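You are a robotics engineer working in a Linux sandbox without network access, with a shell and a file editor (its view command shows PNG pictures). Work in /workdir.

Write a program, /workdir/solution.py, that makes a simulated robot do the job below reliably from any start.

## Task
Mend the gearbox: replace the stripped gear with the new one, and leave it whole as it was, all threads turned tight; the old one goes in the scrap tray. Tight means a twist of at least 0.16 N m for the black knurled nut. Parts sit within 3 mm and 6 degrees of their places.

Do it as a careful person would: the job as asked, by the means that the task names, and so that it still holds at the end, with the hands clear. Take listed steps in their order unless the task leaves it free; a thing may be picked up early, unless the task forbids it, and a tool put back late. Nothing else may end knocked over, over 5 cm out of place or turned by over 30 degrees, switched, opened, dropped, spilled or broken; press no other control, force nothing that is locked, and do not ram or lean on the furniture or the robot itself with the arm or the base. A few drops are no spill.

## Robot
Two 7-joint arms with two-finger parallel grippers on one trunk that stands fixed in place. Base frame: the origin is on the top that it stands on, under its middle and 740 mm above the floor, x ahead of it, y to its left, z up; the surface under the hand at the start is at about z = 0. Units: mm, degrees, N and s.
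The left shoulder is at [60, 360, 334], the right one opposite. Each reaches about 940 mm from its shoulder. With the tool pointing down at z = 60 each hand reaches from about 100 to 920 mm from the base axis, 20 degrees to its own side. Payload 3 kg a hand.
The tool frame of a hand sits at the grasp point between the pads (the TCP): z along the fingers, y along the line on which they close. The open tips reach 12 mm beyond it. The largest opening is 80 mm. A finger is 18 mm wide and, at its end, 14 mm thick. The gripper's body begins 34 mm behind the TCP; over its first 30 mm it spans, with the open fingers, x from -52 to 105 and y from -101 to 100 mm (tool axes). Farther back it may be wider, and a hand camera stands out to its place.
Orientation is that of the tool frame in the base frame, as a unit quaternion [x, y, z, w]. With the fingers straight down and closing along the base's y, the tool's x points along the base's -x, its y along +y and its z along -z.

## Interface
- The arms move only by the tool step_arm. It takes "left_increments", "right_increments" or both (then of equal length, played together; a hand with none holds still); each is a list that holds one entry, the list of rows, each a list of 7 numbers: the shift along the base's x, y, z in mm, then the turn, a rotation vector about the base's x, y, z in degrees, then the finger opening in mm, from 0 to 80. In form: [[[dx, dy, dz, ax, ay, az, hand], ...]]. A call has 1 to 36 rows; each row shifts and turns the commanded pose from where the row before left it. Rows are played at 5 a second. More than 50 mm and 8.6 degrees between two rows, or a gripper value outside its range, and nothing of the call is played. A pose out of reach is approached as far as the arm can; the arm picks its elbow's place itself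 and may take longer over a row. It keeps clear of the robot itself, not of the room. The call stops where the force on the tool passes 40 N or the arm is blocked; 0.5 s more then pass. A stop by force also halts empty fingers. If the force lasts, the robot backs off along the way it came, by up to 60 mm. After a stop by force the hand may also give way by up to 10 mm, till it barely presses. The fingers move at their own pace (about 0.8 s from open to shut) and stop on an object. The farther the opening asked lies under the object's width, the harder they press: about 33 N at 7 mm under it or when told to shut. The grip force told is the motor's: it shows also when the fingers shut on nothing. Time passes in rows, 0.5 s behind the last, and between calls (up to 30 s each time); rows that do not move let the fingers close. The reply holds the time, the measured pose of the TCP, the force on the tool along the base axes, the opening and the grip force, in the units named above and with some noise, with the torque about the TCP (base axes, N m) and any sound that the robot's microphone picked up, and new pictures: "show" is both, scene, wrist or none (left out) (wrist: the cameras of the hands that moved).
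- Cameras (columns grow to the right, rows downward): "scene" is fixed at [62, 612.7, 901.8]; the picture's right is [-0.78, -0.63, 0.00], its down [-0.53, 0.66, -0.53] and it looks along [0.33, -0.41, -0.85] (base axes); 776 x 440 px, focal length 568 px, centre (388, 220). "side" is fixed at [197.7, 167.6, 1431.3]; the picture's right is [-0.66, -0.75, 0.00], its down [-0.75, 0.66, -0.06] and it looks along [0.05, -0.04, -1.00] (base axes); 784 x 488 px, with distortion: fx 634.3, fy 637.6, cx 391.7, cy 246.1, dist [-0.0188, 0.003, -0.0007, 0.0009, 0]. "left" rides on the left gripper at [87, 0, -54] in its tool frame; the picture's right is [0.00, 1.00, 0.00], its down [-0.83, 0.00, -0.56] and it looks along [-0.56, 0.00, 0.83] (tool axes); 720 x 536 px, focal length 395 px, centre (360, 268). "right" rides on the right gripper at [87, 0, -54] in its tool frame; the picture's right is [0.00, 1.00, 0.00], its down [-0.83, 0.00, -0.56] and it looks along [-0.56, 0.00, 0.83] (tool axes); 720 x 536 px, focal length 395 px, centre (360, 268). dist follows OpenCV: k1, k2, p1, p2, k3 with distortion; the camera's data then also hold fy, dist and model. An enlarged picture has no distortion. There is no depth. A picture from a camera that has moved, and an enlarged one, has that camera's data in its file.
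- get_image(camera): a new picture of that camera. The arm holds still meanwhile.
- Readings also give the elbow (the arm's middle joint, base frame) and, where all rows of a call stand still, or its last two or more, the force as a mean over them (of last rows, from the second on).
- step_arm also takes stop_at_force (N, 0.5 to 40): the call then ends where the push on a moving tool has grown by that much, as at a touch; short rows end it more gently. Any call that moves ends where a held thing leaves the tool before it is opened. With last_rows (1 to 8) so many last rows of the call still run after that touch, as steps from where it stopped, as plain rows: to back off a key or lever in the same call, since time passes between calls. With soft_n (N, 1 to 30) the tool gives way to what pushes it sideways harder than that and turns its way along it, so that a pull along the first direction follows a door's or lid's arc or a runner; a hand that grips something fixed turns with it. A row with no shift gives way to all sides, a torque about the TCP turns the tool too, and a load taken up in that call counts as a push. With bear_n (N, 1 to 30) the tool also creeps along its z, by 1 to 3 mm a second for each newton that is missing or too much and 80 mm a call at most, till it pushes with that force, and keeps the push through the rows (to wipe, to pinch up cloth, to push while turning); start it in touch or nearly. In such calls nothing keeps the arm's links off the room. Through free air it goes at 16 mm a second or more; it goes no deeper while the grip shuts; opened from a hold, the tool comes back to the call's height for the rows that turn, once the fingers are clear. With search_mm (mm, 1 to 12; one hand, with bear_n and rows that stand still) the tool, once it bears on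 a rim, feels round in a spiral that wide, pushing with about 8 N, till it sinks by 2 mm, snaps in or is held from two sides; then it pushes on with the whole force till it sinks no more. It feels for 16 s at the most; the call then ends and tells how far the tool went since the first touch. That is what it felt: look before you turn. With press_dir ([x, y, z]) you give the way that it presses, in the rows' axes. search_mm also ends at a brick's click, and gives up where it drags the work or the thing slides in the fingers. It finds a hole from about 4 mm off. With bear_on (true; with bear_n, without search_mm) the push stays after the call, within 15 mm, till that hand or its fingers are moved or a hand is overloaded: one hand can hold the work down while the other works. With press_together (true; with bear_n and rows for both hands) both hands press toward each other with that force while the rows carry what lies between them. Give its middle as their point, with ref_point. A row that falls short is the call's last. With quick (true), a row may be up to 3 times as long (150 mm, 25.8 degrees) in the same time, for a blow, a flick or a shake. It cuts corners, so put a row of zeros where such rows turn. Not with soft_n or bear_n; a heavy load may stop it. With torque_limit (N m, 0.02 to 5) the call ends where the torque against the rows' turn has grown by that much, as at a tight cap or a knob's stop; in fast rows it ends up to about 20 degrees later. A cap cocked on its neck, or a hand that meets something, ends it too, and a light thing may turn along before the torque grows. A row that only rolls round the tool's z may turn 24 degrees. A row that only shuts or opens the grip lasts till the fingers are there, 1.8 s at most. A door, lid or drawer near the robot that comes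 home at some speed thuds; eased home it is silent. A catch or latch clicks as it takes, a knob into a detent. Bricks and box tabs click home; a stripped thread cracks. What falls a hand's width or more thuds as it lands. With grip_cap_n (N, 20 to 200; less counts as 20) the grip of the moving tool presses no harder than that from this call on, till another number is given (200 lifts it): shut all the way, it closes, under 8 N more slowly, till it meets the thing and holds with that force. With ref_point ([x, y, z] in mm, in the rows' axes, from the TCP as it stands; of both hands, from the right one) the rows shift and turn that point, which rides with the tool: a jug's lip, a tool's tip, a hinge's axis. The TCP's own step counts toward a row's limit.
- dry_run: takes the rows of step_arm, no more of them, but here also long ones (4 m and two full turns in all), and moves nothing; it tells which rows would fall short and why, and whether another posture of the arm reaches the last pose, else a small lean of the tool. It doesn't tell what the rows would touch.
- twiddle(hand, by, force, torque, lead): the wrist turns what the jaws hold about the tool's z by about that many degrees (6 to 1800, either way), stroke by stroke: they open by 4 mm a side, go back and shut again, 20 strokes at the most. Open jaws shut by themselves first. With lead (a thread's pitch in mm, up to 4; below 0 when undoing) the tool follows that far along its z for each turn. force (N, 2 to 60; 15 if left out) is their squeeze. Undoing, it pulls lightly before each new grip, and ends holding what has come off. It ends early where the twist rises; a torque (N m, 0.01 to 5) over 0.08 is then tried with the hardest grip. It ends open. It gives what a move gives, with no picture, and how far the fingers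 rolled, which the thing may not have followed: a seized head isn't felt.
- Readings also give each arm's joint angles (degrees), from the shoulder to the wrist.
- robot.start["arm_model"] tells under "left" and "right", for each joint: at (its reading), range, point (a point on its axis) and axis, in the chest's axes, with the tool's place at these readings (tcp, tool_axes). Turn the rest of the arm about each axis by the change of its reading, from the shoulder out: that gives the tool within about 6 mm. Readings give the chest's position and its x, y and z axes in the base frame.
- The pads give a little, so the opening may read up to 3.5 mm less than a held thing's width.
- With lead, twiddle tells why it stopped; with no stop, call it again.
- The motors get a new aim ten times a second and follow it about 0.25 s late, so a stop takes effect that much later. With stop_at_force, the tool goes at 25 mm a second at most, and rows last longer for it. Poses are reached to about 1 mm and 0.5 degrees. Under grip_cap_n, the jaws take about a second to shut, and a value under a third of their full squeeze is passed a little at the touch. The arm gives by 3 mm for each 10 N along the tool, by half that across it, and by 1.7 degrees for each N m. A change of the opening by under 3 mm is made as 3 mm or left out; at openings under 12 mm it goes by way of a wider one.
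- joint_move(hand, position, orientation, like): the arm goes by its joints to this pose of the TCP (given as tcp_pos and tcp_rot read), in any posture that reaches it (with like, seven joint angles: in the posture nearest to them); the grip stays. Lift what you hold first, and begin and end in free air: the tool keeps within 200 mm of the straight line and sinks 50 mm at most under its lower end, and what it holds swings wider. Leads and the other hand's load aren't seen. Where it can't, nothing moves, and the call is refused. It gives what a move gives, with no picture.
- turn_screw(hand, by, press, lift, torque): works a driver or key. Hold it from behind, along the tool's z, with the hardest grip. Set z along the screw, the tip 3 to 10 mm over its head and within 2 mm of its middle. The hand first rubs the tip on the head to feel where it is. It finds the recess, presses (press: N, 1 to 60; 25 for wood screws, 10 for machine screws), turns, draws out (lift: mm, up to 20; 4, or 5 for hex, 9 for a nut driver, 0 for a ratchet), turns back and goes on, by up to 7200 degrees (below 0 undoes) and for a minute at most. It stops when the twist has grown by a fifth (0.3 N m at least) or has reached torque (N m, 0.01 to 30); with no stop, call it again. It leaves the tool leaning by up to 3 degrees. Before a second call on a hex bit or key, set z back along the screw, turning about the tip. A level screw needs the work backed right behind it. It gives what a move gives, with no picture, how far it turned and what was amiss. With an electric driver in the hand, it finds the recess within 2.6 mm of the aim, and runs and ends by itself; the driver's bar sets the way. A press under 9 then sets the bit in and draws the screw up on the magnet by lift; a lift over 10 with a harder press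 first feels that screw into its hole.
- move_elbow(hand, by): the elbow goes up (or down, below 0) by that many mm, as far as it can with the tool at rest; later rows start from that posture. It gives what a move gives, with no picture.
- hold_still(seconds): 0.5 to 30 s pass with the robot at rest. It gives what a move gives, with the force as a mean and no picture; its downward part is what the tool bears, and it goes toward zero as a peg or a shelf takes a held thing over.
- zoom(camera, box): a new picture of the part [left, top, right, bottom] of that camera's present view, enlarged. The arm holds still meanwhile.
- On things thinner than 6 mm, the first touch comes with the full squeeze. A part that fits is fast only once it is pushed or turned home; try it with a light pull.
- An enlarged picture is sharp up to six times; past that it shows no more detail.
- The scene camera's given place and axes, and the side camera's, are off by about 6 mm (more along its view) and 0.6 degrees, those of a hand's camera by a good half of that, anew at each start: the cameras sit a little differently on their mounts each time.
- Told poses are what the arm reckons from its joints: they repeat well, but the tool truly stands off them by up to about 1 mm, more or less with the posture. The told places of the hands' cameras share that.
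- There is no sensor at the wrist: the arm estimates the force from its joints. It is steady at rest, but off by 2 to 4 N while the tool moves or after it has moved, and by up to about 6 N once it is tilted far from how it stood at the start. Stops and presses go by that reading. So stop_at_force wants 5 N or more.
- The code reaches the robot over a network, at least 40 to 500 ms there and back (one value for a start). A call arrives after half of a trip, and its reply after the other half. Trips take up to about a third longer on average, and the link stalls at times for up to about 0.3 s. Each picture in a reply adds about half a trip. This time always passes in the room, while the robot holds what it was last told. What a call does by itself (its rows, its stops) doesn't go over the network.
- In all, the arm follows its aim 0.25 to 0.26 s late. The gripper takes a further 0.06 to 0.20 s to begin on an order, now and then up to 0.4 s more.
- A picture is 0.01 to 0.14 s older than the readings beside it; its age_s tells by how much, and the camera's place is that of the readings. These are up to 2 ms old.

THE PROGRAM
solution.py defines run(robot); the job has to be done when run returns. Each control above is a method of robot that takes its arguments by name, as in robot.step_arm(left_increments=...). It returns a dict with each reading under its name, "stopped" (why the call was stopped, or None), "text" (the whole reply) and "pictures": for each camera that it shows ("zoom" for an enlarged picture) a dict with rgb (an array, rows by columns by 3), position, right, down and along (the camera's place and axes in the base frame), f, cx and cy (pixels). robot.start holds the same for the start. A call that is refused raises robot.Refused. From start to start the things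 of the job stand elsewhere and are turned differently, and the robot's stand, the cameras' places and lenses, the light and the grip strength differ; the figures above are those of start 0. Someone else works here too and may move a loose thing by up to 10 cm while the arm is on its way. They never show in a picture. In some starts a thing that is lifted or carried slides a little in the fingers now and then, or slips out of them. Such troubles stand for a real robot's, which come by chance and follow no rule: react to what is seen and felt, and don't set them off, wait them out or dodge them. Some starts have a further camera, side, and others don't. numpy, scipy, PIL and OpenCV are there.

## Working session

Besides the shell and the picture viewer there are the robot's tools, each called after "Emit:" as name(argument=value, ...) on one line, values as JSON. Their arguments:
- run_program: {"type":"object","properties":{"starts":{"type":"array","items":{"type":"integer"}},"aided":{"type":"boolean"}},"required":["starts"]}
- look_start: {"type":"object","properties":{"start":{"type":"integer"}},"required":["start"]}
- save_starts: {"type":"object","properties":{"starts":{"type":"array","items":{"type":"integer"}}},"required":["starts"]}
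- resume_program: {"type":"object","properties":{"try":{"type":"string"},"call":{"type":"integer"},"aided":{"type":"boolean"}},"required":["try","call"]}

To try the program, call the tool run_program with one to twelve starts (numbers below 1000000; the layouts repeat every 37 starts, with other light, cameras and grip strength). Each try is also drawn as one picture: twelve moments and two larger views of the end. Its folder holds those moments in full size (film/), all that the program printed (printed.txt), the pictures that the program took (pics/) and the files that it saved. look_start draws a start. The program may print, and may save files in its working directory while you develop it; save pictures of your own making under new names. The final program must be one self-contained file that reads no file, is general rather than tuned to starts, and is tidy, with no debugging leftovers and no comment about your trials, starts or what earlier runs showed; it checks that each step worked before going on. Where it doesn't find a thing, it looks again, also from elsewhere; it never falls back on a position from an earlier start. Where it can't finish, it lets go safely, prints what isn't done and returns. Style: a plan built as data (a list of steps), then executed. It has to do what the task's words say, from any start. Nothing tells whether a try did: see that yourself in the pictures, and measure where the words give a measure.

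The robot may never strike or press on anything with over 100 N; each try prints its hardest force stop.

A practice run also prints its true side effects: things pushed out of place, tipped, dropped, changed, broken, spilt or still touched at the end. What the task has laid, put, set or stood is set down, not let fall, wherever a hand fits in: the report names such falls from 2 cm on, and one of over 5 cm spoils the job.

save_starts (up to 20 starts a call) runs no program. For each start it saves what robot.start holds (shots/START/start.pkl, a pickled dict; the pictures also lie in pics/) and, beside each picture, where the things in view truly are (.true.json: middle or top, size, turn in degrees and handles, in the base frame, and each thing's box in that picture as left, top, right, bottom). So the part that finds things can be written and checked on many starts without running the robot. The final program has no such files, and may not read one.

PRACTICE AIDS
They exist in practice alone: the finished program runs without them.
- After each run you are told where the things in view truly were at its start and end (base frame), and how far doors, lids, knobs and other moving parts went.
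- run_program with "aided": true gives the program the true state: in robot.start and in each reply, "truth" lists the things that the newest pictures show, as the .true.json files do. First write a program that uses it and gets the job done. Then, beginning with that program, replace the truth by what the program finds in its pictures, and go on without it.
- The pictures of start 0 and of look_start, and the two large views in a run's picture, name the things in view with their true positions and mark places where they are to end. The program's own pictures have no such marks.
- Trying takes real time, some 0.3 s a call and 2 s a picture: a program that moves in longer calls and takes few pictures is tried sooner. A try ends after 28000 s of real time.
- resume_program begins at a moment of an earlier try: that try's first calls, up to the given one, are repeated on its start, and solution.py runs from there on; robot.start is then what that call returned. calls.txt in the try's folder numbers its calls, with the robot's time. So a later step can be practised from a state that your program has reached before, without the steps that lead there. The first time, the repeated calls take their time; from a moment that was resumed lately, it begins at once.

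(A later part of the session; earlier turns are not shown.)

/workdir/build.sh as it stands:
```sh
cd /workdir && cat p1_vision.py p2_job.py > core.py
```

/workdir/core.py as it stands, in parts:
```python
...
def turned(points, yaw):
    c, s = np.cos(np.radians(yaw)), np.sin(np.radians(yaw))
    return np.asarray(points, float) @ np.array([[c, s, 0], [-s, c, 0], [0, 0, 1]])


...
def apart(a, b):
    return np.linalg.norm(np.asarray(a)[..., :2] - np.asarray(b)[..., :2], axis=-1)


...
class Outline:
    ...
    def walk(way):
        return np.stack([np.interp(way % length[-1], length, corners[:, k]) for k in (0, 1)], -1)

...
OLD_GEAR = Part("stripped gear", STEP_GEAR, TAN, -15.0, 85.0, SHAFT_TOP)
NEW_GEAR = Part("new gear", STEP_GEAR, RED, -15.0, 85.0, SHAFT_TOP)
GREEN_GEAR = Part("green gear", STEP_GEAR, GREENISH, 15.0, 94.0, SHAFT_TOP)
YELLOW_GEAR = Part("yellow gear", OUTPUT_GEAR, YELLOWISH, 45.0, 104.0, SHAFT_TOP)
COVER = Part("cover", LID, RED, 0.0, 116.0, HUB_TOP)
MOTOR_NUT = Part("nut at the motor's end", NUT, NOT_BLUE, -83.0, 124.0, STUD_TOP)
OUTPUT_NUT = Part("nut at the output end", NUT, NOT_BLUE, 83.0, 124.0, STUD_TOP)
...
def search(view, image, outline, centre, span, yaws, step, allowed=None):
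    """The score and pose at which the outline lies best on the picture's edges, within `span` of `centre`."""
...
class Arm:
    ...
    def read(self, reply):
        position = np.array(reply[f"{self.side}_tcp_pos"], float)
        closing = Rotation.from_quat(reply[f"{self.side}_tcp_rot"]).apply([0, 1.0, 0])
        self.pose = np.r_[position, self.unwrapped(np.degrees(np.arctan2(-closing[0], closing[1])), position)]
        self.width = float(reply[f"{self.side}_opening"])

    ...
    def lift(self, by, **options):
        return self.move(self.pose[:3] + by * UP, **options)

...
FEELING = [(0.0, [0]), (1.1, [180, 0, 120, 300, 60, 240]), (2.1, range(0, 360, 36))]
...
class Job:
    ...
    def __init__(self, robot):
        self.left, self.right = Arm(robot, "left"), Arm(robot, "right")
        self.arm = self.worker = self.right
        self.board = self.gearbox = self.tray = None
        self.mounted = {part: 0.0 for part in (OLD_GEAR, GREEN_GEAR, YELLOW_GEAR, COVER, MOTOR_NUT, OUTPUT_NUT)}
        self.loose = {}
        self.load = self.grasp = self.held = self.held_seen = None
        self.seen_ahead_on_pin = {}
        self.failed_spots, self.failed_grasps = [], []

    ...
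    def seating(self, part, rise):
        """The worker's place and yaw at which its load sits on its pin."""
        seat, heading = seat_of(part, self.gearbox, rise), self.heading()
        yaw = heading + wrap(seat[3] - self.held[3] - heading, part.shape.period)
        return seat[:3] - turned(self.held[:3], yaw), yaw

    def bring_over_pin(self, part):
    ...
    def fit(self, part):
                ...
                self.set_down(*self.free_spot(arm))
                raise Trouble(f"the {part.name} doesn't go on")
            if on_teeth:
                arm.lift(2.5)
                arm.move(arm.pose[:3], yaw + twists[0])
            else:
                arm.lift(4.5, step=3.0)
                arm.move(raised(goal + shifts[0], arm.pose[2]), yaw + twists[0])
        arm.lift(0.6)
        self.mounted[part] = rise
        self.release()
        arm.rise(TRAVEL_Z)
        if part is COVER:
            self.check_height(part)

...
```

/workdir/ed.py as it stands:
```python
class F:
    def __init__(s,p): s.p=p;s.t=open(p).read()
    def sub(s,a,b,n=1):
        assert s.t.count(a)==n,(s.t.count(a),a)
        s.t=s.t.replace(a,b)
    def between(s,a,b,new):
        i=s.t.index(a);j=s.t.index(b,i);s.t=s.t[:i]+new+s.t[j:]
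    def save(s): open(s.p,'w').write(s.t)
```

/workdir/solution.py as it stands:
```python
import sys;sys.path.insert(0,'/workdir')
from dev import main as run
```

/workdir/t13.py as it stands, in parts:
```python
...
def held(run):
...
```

```bash
cd /workdir; cat t62.py | head -20; cat > t75.py <<'E'
# at each first descent of a fit: true part centre against true pin, in the hand's frame; and the in-hand y as seen
import re,glob,sys,pickle,numpy as np
from core import *
np.set_printoptions(precision=1,suppress=True,linewidth=200)
def load(f):
    F=open(f,'rb');out=[]
    while 1:
        try: x=pickle.load(F)
        except EOFError: return out
        if isinstance(x,tuple) and len(x)==3: x[2].pop('pictures',None);out.append(x)
P={p.name:p for p in (OLD_GEAR,NEW_GEAR,GREEN_GEAR,YELLOW_GEAR,COVER,MOTOR_NUT,OUTPUT_NUT)}
TN={'new gear':'new gear','green gear':'green gear','yellow gear':'yellow output gear','cover':'clear gear cover'}
for run in sorted(sum((glob.glob('runs/%s*'%a) for a in sys.argv[1:]),[])):
    L=load(run+'/log.pkl');T=open(run+'/trace.txt').readlines();o=[];G=[]
    for i,l in enumerate(T):
        m=re.search(r'confirm_gearbox \[[^\]]*\] -> \[([^\]]*)\]',l)
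        if not m: continue
        box=np.array(m[1].split(),float);n=int(l.split()[0])
        m=re.search(r' sight\w* (.*?) \[',T[i+1]);part=P[m[1]]
        tries=0
        for k in T[i+1:]:
            if 'release' in k or 'free_spot' in k: break
            tries+=' 9.0 p' in k
        E=[];H=[]
        for name,kw,rep in L[n+1:n+4]:
            tr=rep.get('truth') or [];h='left' if 'left_increments' in kw else 'right';p=np.array(rep[h+'_tcp_pos']);R=Rotation.from_quat(rep[h+'_tcp_rot']);c=R.apply([0,1.,0]);yaw=np.degrees(np.arctan2(-c[0],c[1]))
            g=[t for t in tr if t['name']=='gearbox frame'];t=min((t for t in tr if t['name']==TN.get(part.name,'black knurled nut')),key=lambda t:apart(t['centre'],p),default=None)
            if g and t:
                H.append(turned(np.array(t['centre'])-p,-yaw)[:2]);E.append(turned(np.array(g[0]['centre'])-box[:3],-yaw)[:2])
        o.append('%s%d h%s'%(part.name[0],tries,np.mean(H,0)));G+=E
    print(run[-3:],h[0],'box true-seen',np.mean(G,0),'|',*o)
E
python3 t75.py 041; grep -h "fit_mount" runs/041_start15[12]/trace.txt
```

```text
import re,sys,glob,numpy as np,collections
for f in sorted(sum((glob.glob('runs/%s*/trace.txt'%a) for a in sys.argv[1:]),[])):
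    step=None;Z=[];k=0
    for i,l in enumerate(open(f)):
        m=re.match(r'\s*\d+\s+[\d.]+  (\w.*)',l)
        if m and '->' not in l:
            if step and step.startswith('fit') and len(Z)>3: print(f[5:17],k,step,' '.join(Z))
            step=m[1].strip();Z=[];k=i
        m=re.search(r'step \[ *0\. +0\. +-[\d.]+ +0\. *\] 9.0 p \[([^\]]*)\]',l)
        if step and step.startswith('fit') and m: Z.append(m[1].split(',')[2].strip())
134 r box true-seen [-1.4 -0.1] | n1 h[0.  0.1] g1 h[-0.5  0.3] y1 h[-0.3 -0. ] c1 h[-1.3 -0.2] n1 h[-0.8 -0.3] n1 h[-0.9 -0.4]
136 r box true-seen [-0.3  0.8] | n6 h[ 0.6 -0.1] n2 h[-0.4  0.3] g1 h[ 0.7 -0.5] y1 h[-0.4  0.2] c4 h[-0.4  0.1] n1 h[-0.9  0.3] n1 h[ 0.4 -0. ]
149 r box true-seen [-0.   1.1] | n1 h[0.4 0.1] g1 h[ 1.4 -0.3] y2 h[ 0.5 -0.1] c1 h[1.2 0.3] n2 h[-1.1  0. ] n3 h[0.6 0.1]
151 r box true-seen [-0.7  1.1] | n4 h[-1.2 -0.1] g4 h[-1.   0.2] y1 h[-2.1  0.4] c4 h[-0.2  0.1] n3 h[-1.4 -0.1] n1 h[0.4 0.3]
152 r box true-seen [-0.8  0.6] | n3 h[-0.3  0.4] g6 h[-1.2 -0. ] y4 h[-0.9 -0.2] c2 h[-0.5 -0.3] n1 h[0.4 0.3] n12 h[-0.3 -0. ]
153 r box true-seen [-0.8 -0.1] | n1 h[0.1 0.3] g4 h[-0.1  0.2] y1 h[0.  0.1] c1 h[-0.8 -0. ] n1 h[0.2 2.2]
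155 r box true-seen [0.7 1.3] | n2 h[ 0.6 -0.1] g1 h[0.2 0.1] y1 h[ 0.8 -0. ] c1 h[ 0.4 -0.2] n1 h[-1.5  0.1] n1 h[-0.   0.3]
157 l box true-seen [-0.5 -0.7] | n2 h[0.4 0.3] g2 h[-0.8 -0. ] y1 h[0.2 0.3] c15 h[-0.6  0.1] n1 h[-1.5 -0.2] n1 h[-0.7  0. ]
159 l box true-seen [-0.7 -0.2] | n1 h[-0.6 -0.5] g1 h[ 0.4 -0.7] y1 h[-0.6 -0.6] c1 h[-0.9 -0.4] n2 h[-0.7 -0.3] n1 h[ 1.3 -0.2]
160 l box true-seen [-0.7  1.1] | n0 h[0.3 0.3] n1 h[-0.2  0.3] g2 h[-0.5  0.7] y1 h[0.2 0.5] c1 h[0.4 0.3] n2 h[-0.8  0.1] n1 h[-0.3  0.4]
162 l box true-seen [0.8 0.4] | n1 h[ 1.1 -0.3] g1 h[-0.4  0. ] y1 h[ 0.8 -0.3] c1 h[ 1.7 -0.2] n1 h[-0.6  0.2] n3 h[-0.2  0. ]
174 l box true-seen [0.4 0.2] | n0 h[-0.3  0.3] n1 h[0.7 0.4] g1 h[0.4 0.1] y1 h[0.2 0.4] c1 h[0.3 0.1] n1 h[-0.7  0.3] n1 h[0.5 0.1]
  15   28.4      fit_mount ([395.8 175.4  -4.5 272.1], [396.8 170.1  -4.2 272. ], [391.  174.9  -4.2 272.1], [395.8 175.3  -3.  272. ], [396.3 175.   -3.1 272.3], [395.7 175.2  -4.2 272.2]) True -> ([ 2.9  1.5 -4.7  0.4 -0.2  0.2], [393.7 172.5   0.  271.9], 0.89)
  15   28.9      fit_mount ([333.3  46.3  -5.8 274.5], [333.8  46.4  -5.8 274.3], [331.3  46.3  -6.  274.3], [332.5  47.3  -5.4 274.3], [332.8  47.7  -5.6 274.6], [332.9  47.8  -6.2 274.4]) True -> ([-1.3  2.5 -5.7  0.1  0.4 -0.2], [332.6  46.3   0.  274.8], 0.87)
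```

```bash
cd /workdir; cat > t76.py <<'E'
import re,sys,glob,numpy as np,collections
from core import *
S=[(r,a) for r,A in FEELING for a in A];C=collections.defaultdict(list)
for f in sorted(sum((glob.glob('runs/%s*/trace.txt'%a) for a in sys.argv[1:]),[])):
    T=open(f).readlines();o=[]
    for i,l in enumerate(T):
        if 'confirm_gearbox' not in l: continue
        n=0;Z=0
        for k in T[i+1:]:
            if 'release' in k or 'free_spot' in k: break
            if re.search(r'step \[ *0\. +0\. +4\.5',k): n+=1
            m=re.search(r'\. (\w) step',k)
            if m: h=m[1]
        if 'free_spot' in k: continue
        name=re.search(r' sight\w* (.*?) \[',T[i+1])[1]
        r,a=S[min(n,16)];C[h].append(turned([r,0,0],a)[:2])
        if n: o.append('%s:%.1f@%d'%(name[:3],r,a))
    if o: print(f[5:8],f[14:17],h,*o)
for h,v in C.items(): v=np.array(v);print(h,len(v),'miss',np.mean(np.any(v!=0,1)),'y+',np.sum(v[:,1]>.1),'y-',np.sum(v[:,1]<-.1))
E
python3 t76.py 040 041
```

```text
040 152 r new:1.1@180 gre:1.1@120
040 153 r gre:1.1@180 yel:1.1@0
040 154 r new:1.1@60 gre:1.1@120 nut:1.1@0
040 155 r gre:1.1@180
040 157 l new:1.1@180 gre:1.1@240 yel:1.1@300 nut:1.1@180 nut:1.1@0
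040 158 r gre:1.1@180
040 160 l nut:1.1@180
040 161 l gre:1.1@180 nut:1.1@0 nut:1.1@0
041 136 r new:1.1@180 cov:1.1@120
041 149 r nut:1.1@180 nut:1.1@0
041 151 r new:1.1@120 gre:1.1@120 cov:1.1@120 nut:1.1@0
041 152 r new:1.1@0 gre:1.1@60 yel:1.1@120 cov:1.1@180 nut:2.1@144
041 153 r gre:1.1@120
041 155 r new:1.1@180
041 157 l new:1.1@180 gre:1.1@180 cov:2.1@252
041 159 l nut:1.1@180
041 160 l gre:1.1@180 nut:1.1@180
041 162 l nut:1.1@0
r 77 miss 0.3116883116883117 y+ 11 y- 0
l 51 miss 0.3137254901960784 y+ 0 y- 3
```

```bash
cd /workdir; cat > e68.py <<'E'
from ed import F
f=F('p2_job.py')
f.sub('''        self.seen_ahead_on_pin = {}
''','''        self.seen_ahead_on_pin, self.pins_felt_aside = {}, 0.0
''')
f.sub('''        return seat[:3] - turned(self.held[:3], yaw), yaw
''','''        return seat[:3] + turned([0, self.pins_felt_aside, 0] - self.held[:3], yaw), yaw
''')
f.sub('''        arm.lift(0.6)
        self.mounted[part] = rise
''','''        arm.lift(0.6)
        self.pins_felt_aside = np.clip(self.pins_felt_aside + 0.8 * turned(shifts[0], -yaw)[1], -1.2, 1.2)
        self.mounted[part] = rise
''')
f.save()
E
python3 e68.py; sh build.sh; awk 'length>120{print FILENAME": "FNR": "length}' core.py; python3 -m pyflakes core.py 2>&1 | head; python3 - <<'E'
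import ast,re
t=open('/workdir/core.py').read();T=ast.parse(t)
names=set()
for n in ast.walk(T):
    if isinstance(n,(ast.FunctionDef,ast.ClassDef)): names.add(n.name)
for n in T.body:
    if isinstance(n,ast.Assign):
        for x in ast.walk(n.targets[0]):
            if isinstance(x,ast.Name): names.add(x.id)
print([n for n in names if len(re.findall(r'\b%s\b'%n,t))<2])
E
grep -n "SLIDE" core.py; cp core.py solution.py; cp core.py core_v042.bak
```

```text
python3.13: No module named pyflakes
['run', '__add__']
651:GOOD_SCORE, FAIR_SCORE, FAINT_SCORE, LONGEST_SLIDE = 0.46, 0.3, 0.15, 12.0
1084:        if not -7.0 < arm.pose[2] - goal[2] < LONGEST_SLIDE:
1171:        score, slide = sight_sunk(view, part, compose(self.worker.pose, self.held_seen), LONGEST_SLIDE)
```

Emit:
run_program(starts=[200,201,202,203,204,205,206,207,208,209,210,211])

```text
start 200: the program ran to its end; ended at 1042 s after 571 calls; force stops 0; side effects: none; picture: runs/042_start200/film.png
truly, at the start (base frame, mm): gearbox frame middle [366.0, 34.0, 72.0], turned -98.0 degrees; blue gear middle [372.0, 79.0, 85.0], turned -98.0 degrees; new gear middle [225.0, 226.0, 21.0], turned -35.0 degrees; green gear middle [364.0, 19.0, 103.0], turned -98.0 degrees; yellow output gear middle [360.0, -11.0, 119.0], turned -98.0 degrees; clear gear cover middle [366.0, 34.0, 120.0], turned -98.0 degrees; black knurled nut middle [377.0, 116.0, 132.0], turned -98.0 degrees; black knurled nut middle [355.0, -48.0, 132.0], turned -98.0 degrees; stripped gear middle [368.0, 49.0, 94.0], turned -98.0 degrees; scrap top [409.0, -273.0, 16.0], turned -90.0 degrees; gearbox repair leaflet middle [620.0, 20.0, 133.0], turned -89.0 degrees; scrap tray middle [409.0, -273.0, 25.0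], turned -90.0 degrees; gearbox repair kit board middle [344.0, 22.0, 6.0], turned -90.0 degrees
truly, at the end (base frame, mm): gearbox frame middle [365.0, 32.0, 72.0], turned -98.0 degrees; blue gear middle [372.0, 77.0, 85.0], turned -98.0 degrees; new gear middle [368.0, 47.0, 94.0], turned -62.0 degrees; green gear middle [363.0, 17.0, 103.0], turned -99.0 degrees; yellow output gear middle [359.0, -12.0, 119.0], turned -98.0 degrees; clear gear cover middle [365.0, 33.0, 120.0], turned -98.0 degrees; black knurled nut middle [377.0, 114.0, 132.0], turned 76.0 degrees; black knurled nut middle [353.0, -50.0, 132.0], turned 80.0 degrees; stripped gear middle [408.0, -274.0, 25.0], turned -120.0 degrees; scrap top [409.0, -273.0, 16.0], turned -90.0 degrees; teal t-shirt middle [323.0, 527.0, 45.0], its own corners (two of the hem, then the upper outer ends) [[333.0, 521.0, 55.0], [339.0, 612.0, 1.0], [344.0, 543.0, 1.0], [203.0, 565.0, 1.0]], the middle of its top edge [288.0, 543.0, 4.0], 13% lying open
The gearbox is mended and the stripped gear is in the tray.

start 201: the program ran to its end; ended at 1225 s after 615 calls; force stops 0; side effects: none; picture: runs/042_start201/film.png
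truly, at the start (base frame, mm): gearbox frame middle [308.0, -36.0, 72.0], turned -87.0 degrees; blue gear middle [306.0, 9.0, 85.0], turned -87.0 degrees; new gear middle [236.0, 315.0, 21.0], turned -102.0 degrees; green gear middle [309.0, -51.0, 103.0], turned -87.0 degrees; yellow output gear middle [311.0, -81.0, 119.0], turned -87.0 degrees; clear gear cover middle [308.0, -36.0, 120.0], turned -87.0 degrees; black knurled nut middle [304.0, 47.0, 132.0], turned -87.0 degrees; black knurled nut middle [313.0, -119.0, 132.0], turned -87.0 degrees; stripped gear middle [308.0, -21.0, 94.0], turned -87.0 degrees; scrap top [362.0, -257.0, 16.0], turned -92.0 degrees; gearbox repair leaflet middle [602.0, 72.0, 133.0], turned -88.0 degrees; scrap tray middle [362.0, -257.0, 25.0], turned -92.0 degrees; yellow cloth middle [310.0, -448.0, 20.0], its own corners [[200.0, -410.0, 1.0], [305.0, -462.0, 1.0], [354.0, -529.0, 1.0], [317.0, -385.0, 1.0]], 20% lying open
truly, at the end (base frame, mm): gearbox frame middle [306.0, -34.0, 72.0], turned -87.0 degrees; blue gear middle [304.0, 11.0, 85.0], turned -87.0 degrees; new gear middle [306.0, -19.0, 94.0], turned 129.0 degrees; green gear middle [307.0, -49.0, 103.0], turned -91.0 degrees; yellow output gear middle [308.0, -79.0, 119.0], turned -71.0 degrees; clear gear cover middle [306.0, -33.0, 120.0], turned -87.0 degrees; black knurled nut middle [302.0, 49.0, 132.0], turned 88.0 degrees; black knurled nut middle [310.0, -117.0, 132.0], turned -156.0 degrees; stripped gear middle [362.0, -254.0, 25.0], turned -107.0 degrees; scrap top [363.0, -257.0, 16.0], turned -92.0 degrees; teal t-shirt middle [323.0, 527.0, 45.0], its own corners (two of the hem, then the upper outer ends) [[333.0, 521.0, 55.0], [339.0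, 612.0, 1.0], [344.0, 543.0, 1.0], [203.0, 565.0, 1.0]], the middle of its top edge [288.0, 543.0, 4.0], 13% lying open
The gearbox is mended and the stripped gear is in the tray.

start 202: the program ran to its end; ended at 1218 s after 546 calls; force stops 1, the hardest at 40 N; side effects: none; picture: runs/042_start202/film.png
truly, at the start (base frame, mm): gearbox frame middle [364.0, 119.0, 72.0], turned -81.0 degrees; blue gear middle [357.0, 163.0, 85.0], turned -81.0 degrees; new gear middle [227.0, 226.0, 21.0], turned -50.0 degrees; green gear middle [366.0, 104.0, 103.0], turned -81.0 degrees; yellow output gear middle [371.0, 74.0, 119.0], turned -81.0 degrees; clear gear cover middle [364.0, 119.0, 120.0], turned -81.0 degrees; black knurled nut middle [351.0, 201.0, 132.0], turned -81.0 degrees; black knurled nut middle [376.0, 37.0, 132.0], turned -81.0 degrees; stripped gear middle [361.0, 133.0, 94.0], turned -81.0 degrees; scrap top [362.0, -313.0, 16.0], turned -93.0 degrees; gearbox repair leaflet middle [589.0, -47.0, 133.0], turned -91.0 degrees; teal t-shirt middle [323.0, 477.0, 45.0], its own corners (two of the hem, then the upper outer ends) [[333.0, 471.0, 55.0], [339.0, 562.0, 1.0], [344.0, 493.0, 1.0], [203.0, 515.0, 1.0]], the middle of its top edge [288.0, 493.0, 4.0], 13% lying open
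truly, at the end (base frame, mm): gearbox frame middle [362.0, 116.0, 72.0], turned -82.0 degrees; blue gear middle [357.0, 161.0, 85.0], turned -82.0 degrees; new gear middle [361.0, 131.0, 94.0], turned -118.0 degrees; green gear middle [364.0, 101.0, 103.0], turned -82.0 degrees; yellow output gear middle [368.0, 72.0, 119.0], turned 1.0 degrees; clear gear cover middle [362.0, 116.0, 120.0], turned -82.0 degrees; black knurled nut middle [351.0, 198.0, 132.0], turned 89.0 degrees; black knurled nut middle [374.0, 34.0, 132.0], turned -121.0 degrees; stripped gear middle [362.0, -315.0, 25.0], turned -130.0 degrees; scrap top [362.0, -313.0, 16.0], turned -93.0 degrees; teal t-shirt middle [323.0, 477.0, 45.0], its own corners (two of the hem, then the upper outer ends) [[333.0, 471.0, 55.0], [339.0, 562.0, 1.0], [344.0, 493.0, 1.0], [203.0, 515.0, 1.0]], the middle of its top edge [288.0, 493.0, 4.0], 13% lying open
The gearbox is mended and the stripped gear is in the tray.

start 203: the program ran to its end; ended at 1268 s after 552 calls; force stops 0; side effects: none; picture: runs/042_start203/film.png
truly, at the start (base frame, mm): gearbox frame middle [363.0, 135.0, 72.0], turned -91.0 degrees; blue gear middle [364.0, 180.0, 85.0], turned -91.0 degrees; new gear middle [255.0, 96.0, 21.0], turned -54.0 degrees; green gear middle [362.0, 120.0, 103.0], turned -91.0 degrees; yellow output gear middle [362.0, 90.0, 119.0], turned -91.0 degrees; clear gear cover middle [363.0, 135.0, 120.0], turned -91.0 degrees; black knurled nut middle [364.0, 218.0, 132.0], turned -91.0 degrees; black knurled nut middle [361.0, 52.0, 132.0], turned -91.0 degrees; stripped gear middle [363.0, 150.0, 94.0], turned -91.0 degrees; scrap top [413.0, -326.0, 16.0],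 turned -87.0 degrees; gearbox repair leaflet middle [609.0, -20.0, 133.0], turned -90.0 degrees; gearbox repair kit board middle [331.0, -36.0, 6.0], turned -87.0 degrees; teal t-shirt middle [323.0, 477.0, 45.0], its own corners (two of the hem, then the upper outer ends) [[333.0, 471.0, 55.0], [339.0, 562.0, 1.0], [344.0, 493.0, 1.0], [203.0, 515.0, 1.0]], the middle of its top edge [288.0, 493.0, 4.0], 13% lying open; scrap tray middle [413.0, -326.0, 25.0], turned -87.0 degrees
truly, at the end (base frame, mm): gearbox frame middle [364.0, 134.0, 72.0], turned -91.0 degrees; blue gear middle [365.0, 179.0, 85.0], turned -91.0 degrees; new gear middle [364.0, 149.0, 94.0], turned 16.0 degrees; green gear middle [363.0, 119.0, 103.0], turned -91.0 degrees; yellow output gear middle [363.0, 89.0, 119.0], turned -104.0 degrees; clear gear cover middle [364.0, 134.0, 120.0], turned -91.0 degrees; black knurled nut middle [366.0, 217.0, 132.0], turned -150.0 degrees; black knurled nut middle [361.0, 51.0, 132.0], turned -160.0 degrees; stripped gear middle [414.0, -327.0, 25.0], turned -131.0 degrees; scrap top [414.0, -326.0, 16.0], turned -87.0 degrees; teal t-shirt middle [323.0, 477.0, 45.0], its own corners (two of the hem, then the upper outer ends) [[333.0, 471.0, 55.0], [339.0, 562.0, 1.0], [344.0, 493.0, 1.0], [203.0, 515.0, 1.0]], the middle of its top edge [288.0, 493.0, 4.0], 13% lying open
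The gearbox is mended and the stripped gear is in the tray.

start 204: the program ran to its end; ended at 1272 s after 614 calls; force stops 3, the hardest at 40 N; side effects: none; picture: runs/042_start204/film.png
truly, at the start (base frame, mm): gearbox frame middle [348.0, -72.0, 72.0], turned -68.0 degrees; blue gear middle [331.0, -30.0, 85.0], turned -68.0 degrees; new gear middle [231.0, 274.0, 21.0], turned -22.0 degrees; green gear middle [353.0, -86.0, 103.0], turned -68.0 degrees; yellow output gear middle [365.0, -114.0, 119.0], turned -68.0 degrees; clear gear cover middle [348.0, -72.0, 120.0], turned -68.0 degrees; black knurled nut middle [317.0, 5.0, 132.0], turned -68.0 degrees; black knurled nut middle [379.0, -149.0, 132.0], turned -68.0 degrees; stripped gear middle [342.0, -58.0, 94.0], turned -68.0 degrees; scrap top [370.0, -275.0, 16.0], turned -94.0 degrees; scrap tray middle [370.0, -275.0, 25.0], turned -94.0 degrees; gearbox repair leaflet middle [607.0, -83.0, 133.0], turned -89.0 degrees; yellow cloth middle [310.0, -448.0, 20.0], its own corners [[200.0, -410.0, 1.0], [305.0, -462.0, 1.0], [354.0, -529.0, 1.0], [317.0, -385.0, 1.0]], 20% lying open
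truly, at the end (base frame, mm): gearbox frame middle [346.0, -65.0, 72.0], turned -71.0 degrees; blue gear middle [331.0, -23.0, 85.0], turned -70.0 degrees; new gear middle [341.0, -51.0, 94.0], turned -107.0 degrees; green gear middle [351.0, -79.0, 103.0], turned -71.0 degrees; yellow output gear middle [360.0, -108.0, 119.0], turned -70.0 degrees; clear gear cover middle [346.0, -65.0, 120.0], turned -71.0 degrees; black knurled nut middle [319.0, 13.0, 132.0], turned -114.0 degrees; black knurled nut middle [373.0, -144.0, 132.0], turned -145.0 degrees; stripped gear middle [371.0, -273.0, 25.0], turned -109.0 degrees; scrap top [370.0, -276.0, 16.0], turned -94.0 degrees; teal t-shirt middle [323.0, 527.0, 45.0], its own corners (two of the hem, then the upper outer ends) [[333.0, 521.0, 55.0], [339.0, 612.0, 1.0], [344.0, 543.0, 1.0], [203.0, 565.0, 1.0]], the middle of its top edge [288.0, 543.0, 4.0], 13% lying open
The gearbox is mended and the stripped gear is in the tray.

start 205: the program ran to its end; ended at 1128 s after 537 calls; force stops 0; side effects: none; picture: runs/042_start205/film.png
truly, at the start (base frame, mm): gearbox frame middle [338.0, 100.0, 72.0], turned -98.0 degrees; blue gear middle [344.0, 144.0, 85.0], turned -98.0 degrees; new gear middle [221.0, 134.0, 21.0], turned -141.0 degrees; green gear middle [336.0, 85.0, 103.0], turned -98.0 degrees; yellow output gear middle [331.0, 55.0, 119.0], turned -98.0 degrees; clear gear cover middle [338.0, 100.0, 120.0], turned -98.0 degrees; black knurled nut middle [350.0, 182.0, 132.0], turned -98.0 degrees; black knurled nut middle [326.0, 18.0, 132.0], turned -98.0 degrees; stripped gear middle [340.0, 115.0, 94.0], turned -98.0 degrees; scrap top [392.0, -141.0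, 16.0], turned -89.0 degrees; gearbox repair leaflet middle [597.0, 86.0, 133.0], turned -91.0 degrees; scrap tray middle [392.0, -141.0, 25.0], turned -89.0 degrees; teal t-shirt middle [323.0, 627.0, 45.0], its own corners (two of the hem, then the upper outer ends) [[333.0, 621.0, 55.0], [339.0, 712.0, 1.0], [344.0, 643.0, 1.0], [203.0, 665.0, 1.0]], the middle of its top edge [288.0, 643.0, 4.0], 13% lying open; gearbox repair kit board middle [323.0, 153.0, 6.0], turned -89.0 degrees
truly, at the end (base frame, mm): gearbox frame middle [338.0, 97.0, 72.0], turned -99.0 degrees; blue gear middle [345.0, 141.0, 85.0], turned -99.0 degrees; new gear middle [340.0, 111.0, 94.0], turned -63.0 degrees; green gear middle [336.0, 82.0, 103.0], turned -99.0 degrees; yellow output gear middle [331.0, 52.0, 119.0], turned -111.0 degrees; clear gear cover middle [338.0, 97.0, 120.0], turned -98.0 degrees; black knurled nut middle [350.0, 179.0, 132.0], turned -104.0 degrees; black knurled nut middle [325.0, 15.0, 132.0], turned 31.0 degrees; stripped gear middle [393.0, -142.0, 25.0], turned -105.0 degrees; scrap top [393.0, -141.0, 16.0], turned -89.0 degrees; teal t-shirt middle [323.0, 627.0, 45.0], its own corners (two of the hem, then the upper outer ends) [[333.0, 621.0, 55.0], [339.0, 712.0, 1.0], [344.0, 643.0, 1.0], [203.0, 665.0, 1.0]], the middle of its top edge [288.0, 643.0, 4.0], 13% lying open
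The gearbox is mended and the stripped gear is in the tray.

start 206: the program ran to its end; ended at 1002 s after 539 calls; force stops 0; side effects: none; picture: runs/042_start206/film.png
truly, at the start (base frame, mm): gearbox frame middle [304.0, 106.0, 72.0], turned -88.0 degrees; blue gear middle [302.0, 151.0, 85.0], turned -88.0 degrees; new gear middle [302.0, 297.0, 21.0], turned -81.0 degrees; green gear middle [304.0, 91.0, 103.0], turned -88.0 degrees; yellow output gear middle [305.0, 61.0, 119.0], turned -88.0 degrees; clear gear cover middle [304.0, 106.0, 120.0], turned -88.0 degrees; black knurled nut middle [301.0, 189.0, 132.0], turned -88.0 degrees; black knurled nut middle [307.0, 23.0, 132.0], turned -88.0 degrees; stripped gear middle [303.0, 121.0, 94.0], turned -88.0 degrees; scrap top [407.0, -230.0, 16.0], turned -91.0 degrees; gearbox repair leaflet middle [609.0, 74.0, 133.0], turned -89.0 degrees; teal t-shirt middle [323.0, 577.0, 45.0], its own corners (two of the hem, then the upper outer ends) [[333.0, 571.0, 55.0], [339.0, 662.0, 1.0], [344.0, 593.0, 1.0], [203.0, 615.0, 1.0]], the middle of its top edge [288.0, 593.0, 4.0], 13% lying open; gearbox repair kit board middle [347.0, 66.0, 6.0], turned -91.0 degrees; scrap tray middle [407.0, -230.0, 25.0], turned -91.0 degrees
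truly, at the end (base frame, mm): gearbox frame middle [302.0, 104.0, 72.0], turned -89.0 degrees; blue gear middle [301.0, 149.0, 85.0], turned -89.0 degrees; new gear middle [302.0, 119.0, 94.0], turned 127.0 degrees; green gear middle [302.0, 89.0, 103.0], turned -89.0 degrees; yellow output gear middle [303.0, 59.0, 119.0], turned -101.0 degrees; clear gear cover middle [302.0, 104.0, 120.0], turned -90.0 degrees; black knurled nut middle [301.0, 187.0, 132.0], turned 147.0 degrees; black knurled nut middle [303.0, 21.0, 132.0], turned -126.0 degrees; stripped gear middle [407.0, -231.0, 25.0], turned -113.0 degrees; scrap top [407.0, -229.0, 16.0], turned -91.0 degrees; teal t-shirt middle [323.0, 577.0, 45.0], its own corners (two of the hem, then the upper outer ends) [[333.0, 571.0, 55.0], [339.0, 662.0, 1.0], [344.0, 593.0, 1.0], [203.0, 615.0, 1.0]], the middle of its top edge [288.0, 593.0, 4.0], 13% lying open
The gearbox is mended and the stripped gear is in the tray.

start 207: the program ran to its end; ended at 1043 s after 570 calls; force stops 0; side effects: none; picture: runs/042_start207/film.png
truly, at the start (base frame, mm): gearbox frame middle [315.0, 12.0, 72.0], turned -94.0 degrees; blue gear middle [318.0, 57.0, 85.0], turned -94.0 degrees; new gear middle [254.0, 323.0, 21.0], turned -31.0 degrees; green gear middle [314.0, -3.0, 103.0], turned -94.0 degrees; yellow output gear middle [311.0, -33.0, 119.0], turned -94.0 degrees; clear gear cover middle [315.0, 12.0, 120.0], turned -94.0 degrees; black knurled nut middle [321.0, 95.0, 132.0], turned -94.0 degrees; black knurled nut middle [308.0, -71.0, 132.0], turned -94.0 degrees; stripped gear middle [316.0, 27.0, 94.0], turned -94.0 degrees; scrap top [408.0, -186.0, 16.0],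 turned -89.0 degrees; scrap tray middle [408.0, -186.0, 25.0], turned -89.0 degrees; gearbox repair leaflet middle [620.0, 61.0, 133.0], turned -90.0 degrees; teal t-shirt middle [322.0, 577.0, 45.0], its own corners (two of the hem, then the upper outer ends) [[333.0, 572.0, 55.0], [339.0, 662.0, 1.0], [343.0, 594.0, 1.0], [203.0, 616.0, 1.0]], the middle of its top edge [288.0, 593.0, 4.0], 13% lying open
truly, at the end (base frame, mm): gearbox frame middle [313.0, 9.0, 72.0], turned -95.0 degrees; blue gear middle [317.0, 54.0, 85.0], turned -95.0 degrees; new gear middle [314.0, 24.0, 94.0], turned -95.0 degrees; green gear middle [312.0, -6.0, 103.0], turned -95.0 degrees; yellow output gear middle [309.0, -36.0, 119.0], turned -95.0 degrees; clear gear cover middle [313.0, 9.0, 120.0], turned -95.0 degrees; black knurled nut middle [320.0, 92.0, 132.0], turned -166.0 degrees; black knurled nut middle [306.0, -74.0, 132.0], turned 54.0 degrees; stripped gear middle [410.0, -186.0, 25.0], turned -110.0 degrees; scrap top [408.0, -186.0, 16.0], turned -89.0 degrees; teal t-shirt middle [322.0, 577.0, 45.0], its own corners (two of the hem, then the upper outer ends) [[333.0, 572.0, 55.0], [339.0, 662.0, 1.0], [343.0, 594.0, 1.0], [203.0, 616.0, 1.0]], the middle of its top edge [288.0, 593.0, 4.0], 13% lying open
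The gearbox is mended and the stripped gear is in the tray.

start 208: the program ran to its end; ended at 1109 s after 567 calls; force stops 1, the hardest at 40 N; side effects: none; picture: runs/042_start208/film.png
truly, at the start (base frame, mm): gearbox frame middle [348.0, 86.0, 72.0], turned -82.0 degrees; blue gear middle [343.0, 130.0, 85.0], turned -82.0 degrees; new gear middle [240.0, 51.0, 21.0], turned -82.0 degrees; green gear middle [350.0, 71.0, 103.0], turned -82.0 degrees; yellow output gear middle [354.0, 41.0, 119.0], turned -82.0 degrees; clear gear cover middle [348.0, 86.0, 120.0], turned -82.0 degrees; black knurled nut middle [338.0, 168.0, 132.0], turned -82.0 degrees; black knurled nut middle [359.0, 3.0, 132.0], turned -82.0 degrees; stripped gear middle [347.0, 101.0, 94.0], turned -82.0 degrees; scrap top [417.0, -234.0, 16.0], turned -90.0 degrees; gearbox repair leaflet middle [613.0, 136.0, 133.0], turned -92.0 degrees; scrap tray middle [417.0, -234.0, 25.0], turned -90.0 degrees; teal t-shirt middle [323.0, 577.0, 45.0], its own corners (two of the hem, then the upper outer ends) [[333.0, 571.0, 55.0], [339.0, 662.0, 1.0], [344.0, 593.0, 1.0], [203.0, 615.0, 1.0]], the middle of its top edge [288.0, 593.0, 4.0], 13% lying open
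truly, at the end (base frame, mm): gearbox frame middle [346.0, 82.0, 72.0], turned -83.0 degrees; blue gear middle [340.0, 127.0, 85.0], turned -83.0 degrees; new gear middle [344.0, 97.0, 94.0], turned -10.0 degrees; green gear middle [348.0, 67.0, 103.0], turned -49.0 degrees; yellow output gear middle [352.0, 38.0, 119.0], turned -91.0 degrees; clear gear cover middle [346.0, 83.0, 120.0], turned -83.0 degrees; black knurled nut middle [336.0, 165.0, 132.0], turned 89.0 degrees; black knurled nut middle [357.0, 0.0, 132.0], turned 145.0 degrees; stripped gear middle [417.0, -234.0, 25.0], turned -111.0 degrees; scrap top [417.0, -234.0, 16.0], turned -90.0 degrees; teal t-shirt middle [323.0, 577.0, 45.0], its own corners (two of the hem, then the upper outer ends) [[333.0, 571.0, 55.0], [339.0, 662.0, 1.0], [344.0, 593.0, 1.0], [203.0, 615.0, 1.0]], the middle of its top edge [288.0, 593.0, 4.0], 13% lying open
The gearbox is mended and the stripped gear is in the tray.

start 209: the program ran to its end; ended at 1047 s after 568 calls; force stops 0; side effects: none; picture: runs/042_start209/film.png
truly, at the start (base frame, mm): gearbox frame middle [339.0, -102.0, 72.0], turned -137.0 degrees; blue gear middle [372.0, -71.0, 85.0], turned -137.0 degrees; new gear middle [225.0, 227.0, 21.0], turned -13.0 degrees; green gear middle [328.0, -112.0, 103.0], turned -137.0 degrees; yellow output gear middle [306.0, -132.0, 119.0], turned -137.0 degrees; clear gear cover middle [339.0, -102.0, 120.0], turned -137.0 degrees; black knurled nut middle [400.0, -45.0, 132.0], turned -137.0 degrees; black knurled nut middle [278.0, -158.0, 132.0], turned -137.0 degrees; stripped gear middle [350.0, -91.0, 94.0], turned -137.0 degrees; scrap top [405.0, -296.0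, 16.0], turned -90.0 degrees; gearbox repair leaflet middle [603.0, 1.0, 133.0], turned -88.0 degrees; scrap tray middle [405.0, -296.0, 25.0], turned -90.0 degrees; yellow cloth middle [310.0, -448.0, 20.0], its own corners [[201.0, -410.0, 1.0], [306.0, -462.0, 1.0], [354.0, -529.0, 1.0], [317.0, -385.0, 1.0]], 20% lying open; gearbox repair kit board middle [342.0, -1.0, 6.0], turned -90.0 degrees
truly, at the end (base frame, mm): gearbox frame middle [337.0, -99.0, 72.0], turned -138.0 degrees; blue gear middle [370.0, -69.0, 85.0], turned -138.0 degrees; new gear middle [348.0, -89.0, 94.0], turned -174.0 degrees; green gear middle [326.0, -109.0, 103.0], turned -138.0 degrees; yellow output gear middle [303.0, -129.0, 119.0], turned -139.0 degrees; clear gear cover middle [337.0, -99.0, 120.0], turned -138.0 degrees; black knurled nut middle [399.0, -44.0, 132.0], turned 62.0 degrees; black knurled nut middle [275.0, -154.0, 132.0], turned 30.0 degrees; stripped gear middle [406.0, -296.0, 25.0], turned -106.0 degrees; scrap top [405.0, -296.0, 16.0], turned -90.0 degrees; teal t-shirt middle [322.0, 527.0, 45.0], its own corners (two of the hem, then the upper outer ends) [[333.0, 522.0, 55.0], [339.0, 612.0, 1.0], [343.0, 544.0, 1.0], [203.0, 566.0, 1.0]], the middle of its top edge [288.0, 543.0, 4.0], 13% lying open
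The gearbox is mended and the stripped gear is in the tray.

start 210: the program ran to its end; ended at 1054 s after 570 calls; force stops 0; side effects: none; picture: runs/042_start210/film.png
truly, at the start (base frame, mm): gearbox frame middle [349.0, 78.0, 72.0], turned -82.0 degrees; blue gear middle [343.0, 123.0, 85.0], turned -82.0 degrees; new gear middle [233.0, 207.0, 21.0], turned -23.0 degrees; green gear middle [351.0, 63.0, 103.0], turned -82.0 degrees; yellow output gear middle [355.0, 34.0, 119.0], turned -82.0 degrees; clear gear cover middle [349.0, 78.0, 120.0], turned -82.0 degrees; black knurled nut middle [338.0, 160.0, 132.0], turned -82.0 degrees; black knurled nut middle [360.0, -4.0, 132.0], turned -82.0 degrees; stripped gear middle [347.0, 93.0, 94.0], turned -82.0 degrees; scrap top [387.0, -178.0, 16.0], turned -88.0 degrees; gearbox repair leaflet middle [600.0, 140.0, 133.0], turned -93.0 degrees; scrap tray middle [387.0, -178.0, 25.0], turned -88.0 degrees; teal t-shirt middle [323.0, 627.0, 45.0], its own corners (two of the hem, then the upper outer ends) [[333.0, 621.0, 55.0], [339.0, 712.0, 1.0], [344.0, 643.0, 1.0], [203.0, 665.0, 1.0]], the middle of its top edge [288.0, 643.0, 4.0], 13% lying open
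truly, at the end (base frame, mm): gearbox frame middle [348.0, 75.0, 72.0], turned -83.0 degrees; blue gear middle [343.0, 120.0, 85.0], turned -83.0 degrees; new gear middle [346.0, 90.0, 94.0], turned -48.0 degrees; green gear middle [349.0, 61.0, 103.0], turned -119.0 degrees; yellow output gear middle [353.0, 31.0, 119.0], turned -95.0 degrees; clear gear cover middle [348.0, 76.0, 120.0], turned -83.0 degrees; black knurled nut middle [338.0, 158.0, 132.0], turned 41.0 degrees; black knurled nut middle [357.0, -7.0, 132.0], turned 73.0 degrees; stripped gear middle [387.0, -179.0, 25.0], turned -103.0 degrees; scrap top [388.0, -178.0, 16.0], turned -88.0 degrees; teal t-shirt middle [323.0, 627.0, 45.0], its own corners (two of the hem, then the upper outer ends) [[333.0, 621.0, 55.0], [339.0, 712.0, 1.0], [344.0, 643.0, 1.0], [203.0, 665.0, 1.0]], the middle of its top edge [288.0, 643.0, 4.0], 13% lying open
The gearbox is mended and the stripped gear is in the tray.

start 211: the program ran to its end; ended at 1194 s after 597 calls; force stops 2, the hardest at 40 N; side effects: none; picture: runs/042_start211/film.png
truly, at the start (base frame, mm): gearbox frame middle [309.0, -59.0, 72.0], turned -73.0 degrees; blue gear middle [296.0, -16.0, 85.0], turned -73.0 degrees; new gear middle [236.0, 209.0, 21.0], turned -15.0 degrees; green gear middle [314.0, -73.0, 103.0], turned -73.0 degrees; yellow output gear middle [322.0, -102.0, 119.0], turned -73.0 degrees; clear gear cover middle [309.0, -59.0, 120.0], turned -73.0 degrees; black knurled nut middle [285.0, 21.0, 132.0], turned -73.0 degrees; black knurled nut middle [333.0, -138.0, 132.0], turned -73.0 degrees; stripped gear middle [305.0, -44.0, 94.0], turned -73.0 degrees; scrap top [392.0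, -349.0, 16.0], turned -91.0 degrees; scrap tray middle [392.0, -349.0, 25.0], turned -91.0 degrees; gearbox repair leaflet middle [616.0, -62.0, 133.0], turned -91.0 degrees; yellow cloth middle [310.0, -548.0, 20.0], its own corners [[201.0, -510.0, 1.0], [306.0, -562.0, 1.0], [354.0, -629.0, 1.0], [317.0, -485.0, 1.0]], 20% lying open
truly, at the end (base frame, mm): gearbox frame middle [309.0, -55.0, 72.0], turned -75.0 degrees; blue gear middle [298.0, -12.0, 85.0], turned -75.0 degrees; new gear middle [306.0, -41.0, 94.0], turned 68.0 degrees; green gear middle [313.0, -69.0, 103.0], turned -75.0 degrees; yellow output gear middle [321.0, -99.0, 119.0], turned 79.0 degrees; clear gear cover middle [309.0, -55.0, 120.0], turned -75.0 degrees; black knurled nut middle [288.0, 25.0, 132.0], turned -169.0 degrees; black knurled nut middle [330.0, -135.0, 132.0], turned -148.0 degrees; stripped gear middle [389.0, -340.0, 25.0], turned -112.0 degrees; scrap top [392.0, -349.0, 16.0], turned -91.0 degrees; teal t-shirt middle [322.0, 427.0, 45.0], its own corners (two of the hem, then the upper outer ends) [[333.0, 422.0, 55.0], [339.0, 512.0, 1.0], [343.0, 444.0, 1.0], [203.0, 466.0, 1.0]], the middle of its top edge [288.0, 443.0, 4.0], 13% lying open
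The gearbox is mended and the stripped gear is in the tray.
```

```bash
cd /workdir
ls runs/042_start204 runs/042_start204/film; head -c 1500 runs/042_start204/calls.txt; grep -c . runs/042_start204/calls.txt; grep -n -i "stop\|force" runs/042_start204/calls.txt | grep -v stop_at_force | head
```

```text
runs/042_start204:
calls.txt
film
film.png
pics
printed.txt
solution.py

runs/042_start204/film:
00_0s.png
01_42s.png
02_100s.png
03_147s.png
04_208s.png
05_289s.png
06_448s.png
07_621s.png
08_768s.png
09_900s.png
10_1110s.png
11_1272s.png
1 3.1 s joint_move
2 6.1 s joint_move
3 6.4 s get_image
4 10.8 s joint_move
5 15.2 s joint_move
6 15.6 s get_image
7 19.1 s joint_move
8 19.4 s get_image
9 25.1 s joint_move
10 25.4 s get_image
11 29.1 s joint_move
12 29.5 s get_image
13 31.4 s joint_move
14 31.8 s get_image
15 33.5 s joint_move
16 33.9 s get_image
17 36.5 s joint_move
18 38.3 s step_arm
19 39.8 s step_arm
20 40.2 s get_image
21 42.3 s step_arm
22 48.0 s step_arm
23 50.5 s step_arm
24 51.9 s step_arm
25 54.3 s step_arm
26 58.0 s step_arm
27 64.7 s step_arm
28 67.9 s step_arm
29 69.1 s step_arm
30 70.6 s step_arm
31 72.6 s step_arm
32 73.8 s step_arm
33 75.7 s step_arm
34 78.0 s joint_move
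35 79.3 s step_arm
36 79.6 s get_image
37 85.1 s step_arm
38 87.4 s step_arm
39 90.5 s step_arm
40 92.1 s step_arm
41 92.5 s get_image
42 95.4 s step_arm
43 99.7 s step_arm
44 101.2 s step_arm
45 102.8 s step_arm
46 105.4 s step_arm
47 109.9 s step_arm
48 111.3 s step_arm
49 113.0 s step_arm
50 115.6 s step_arm
51 119.9 s step_arm
52 121.4 s step_arm
53 122.8 s step_arm
54 125.4 s step_arm
55 129.0 s step_arm
56 130.4 s step_arm
57 131.9 s step_arm
58 134.6 s step_arm
59 138.4 s step_arm
60 139.8 s step_arm
61 141.2 s step_arm
62 143.8 s step_arm
63 147.4 s step_arm
64 148.8 s step_arm
65 150.3 s step_arm
66 152.9 s step_arm
67 157.0 s step_arm
68 158.4 s step_arm
69 160.0 s step_arm
70 162.7 s step_arm
71 166.3 s step_arm
72 167.7 s step_arm
73 169.2 s step_arm
74 171.9 s step_arm
75 176.2 s step_arm
76 177.4 s step_arm
77 614
```

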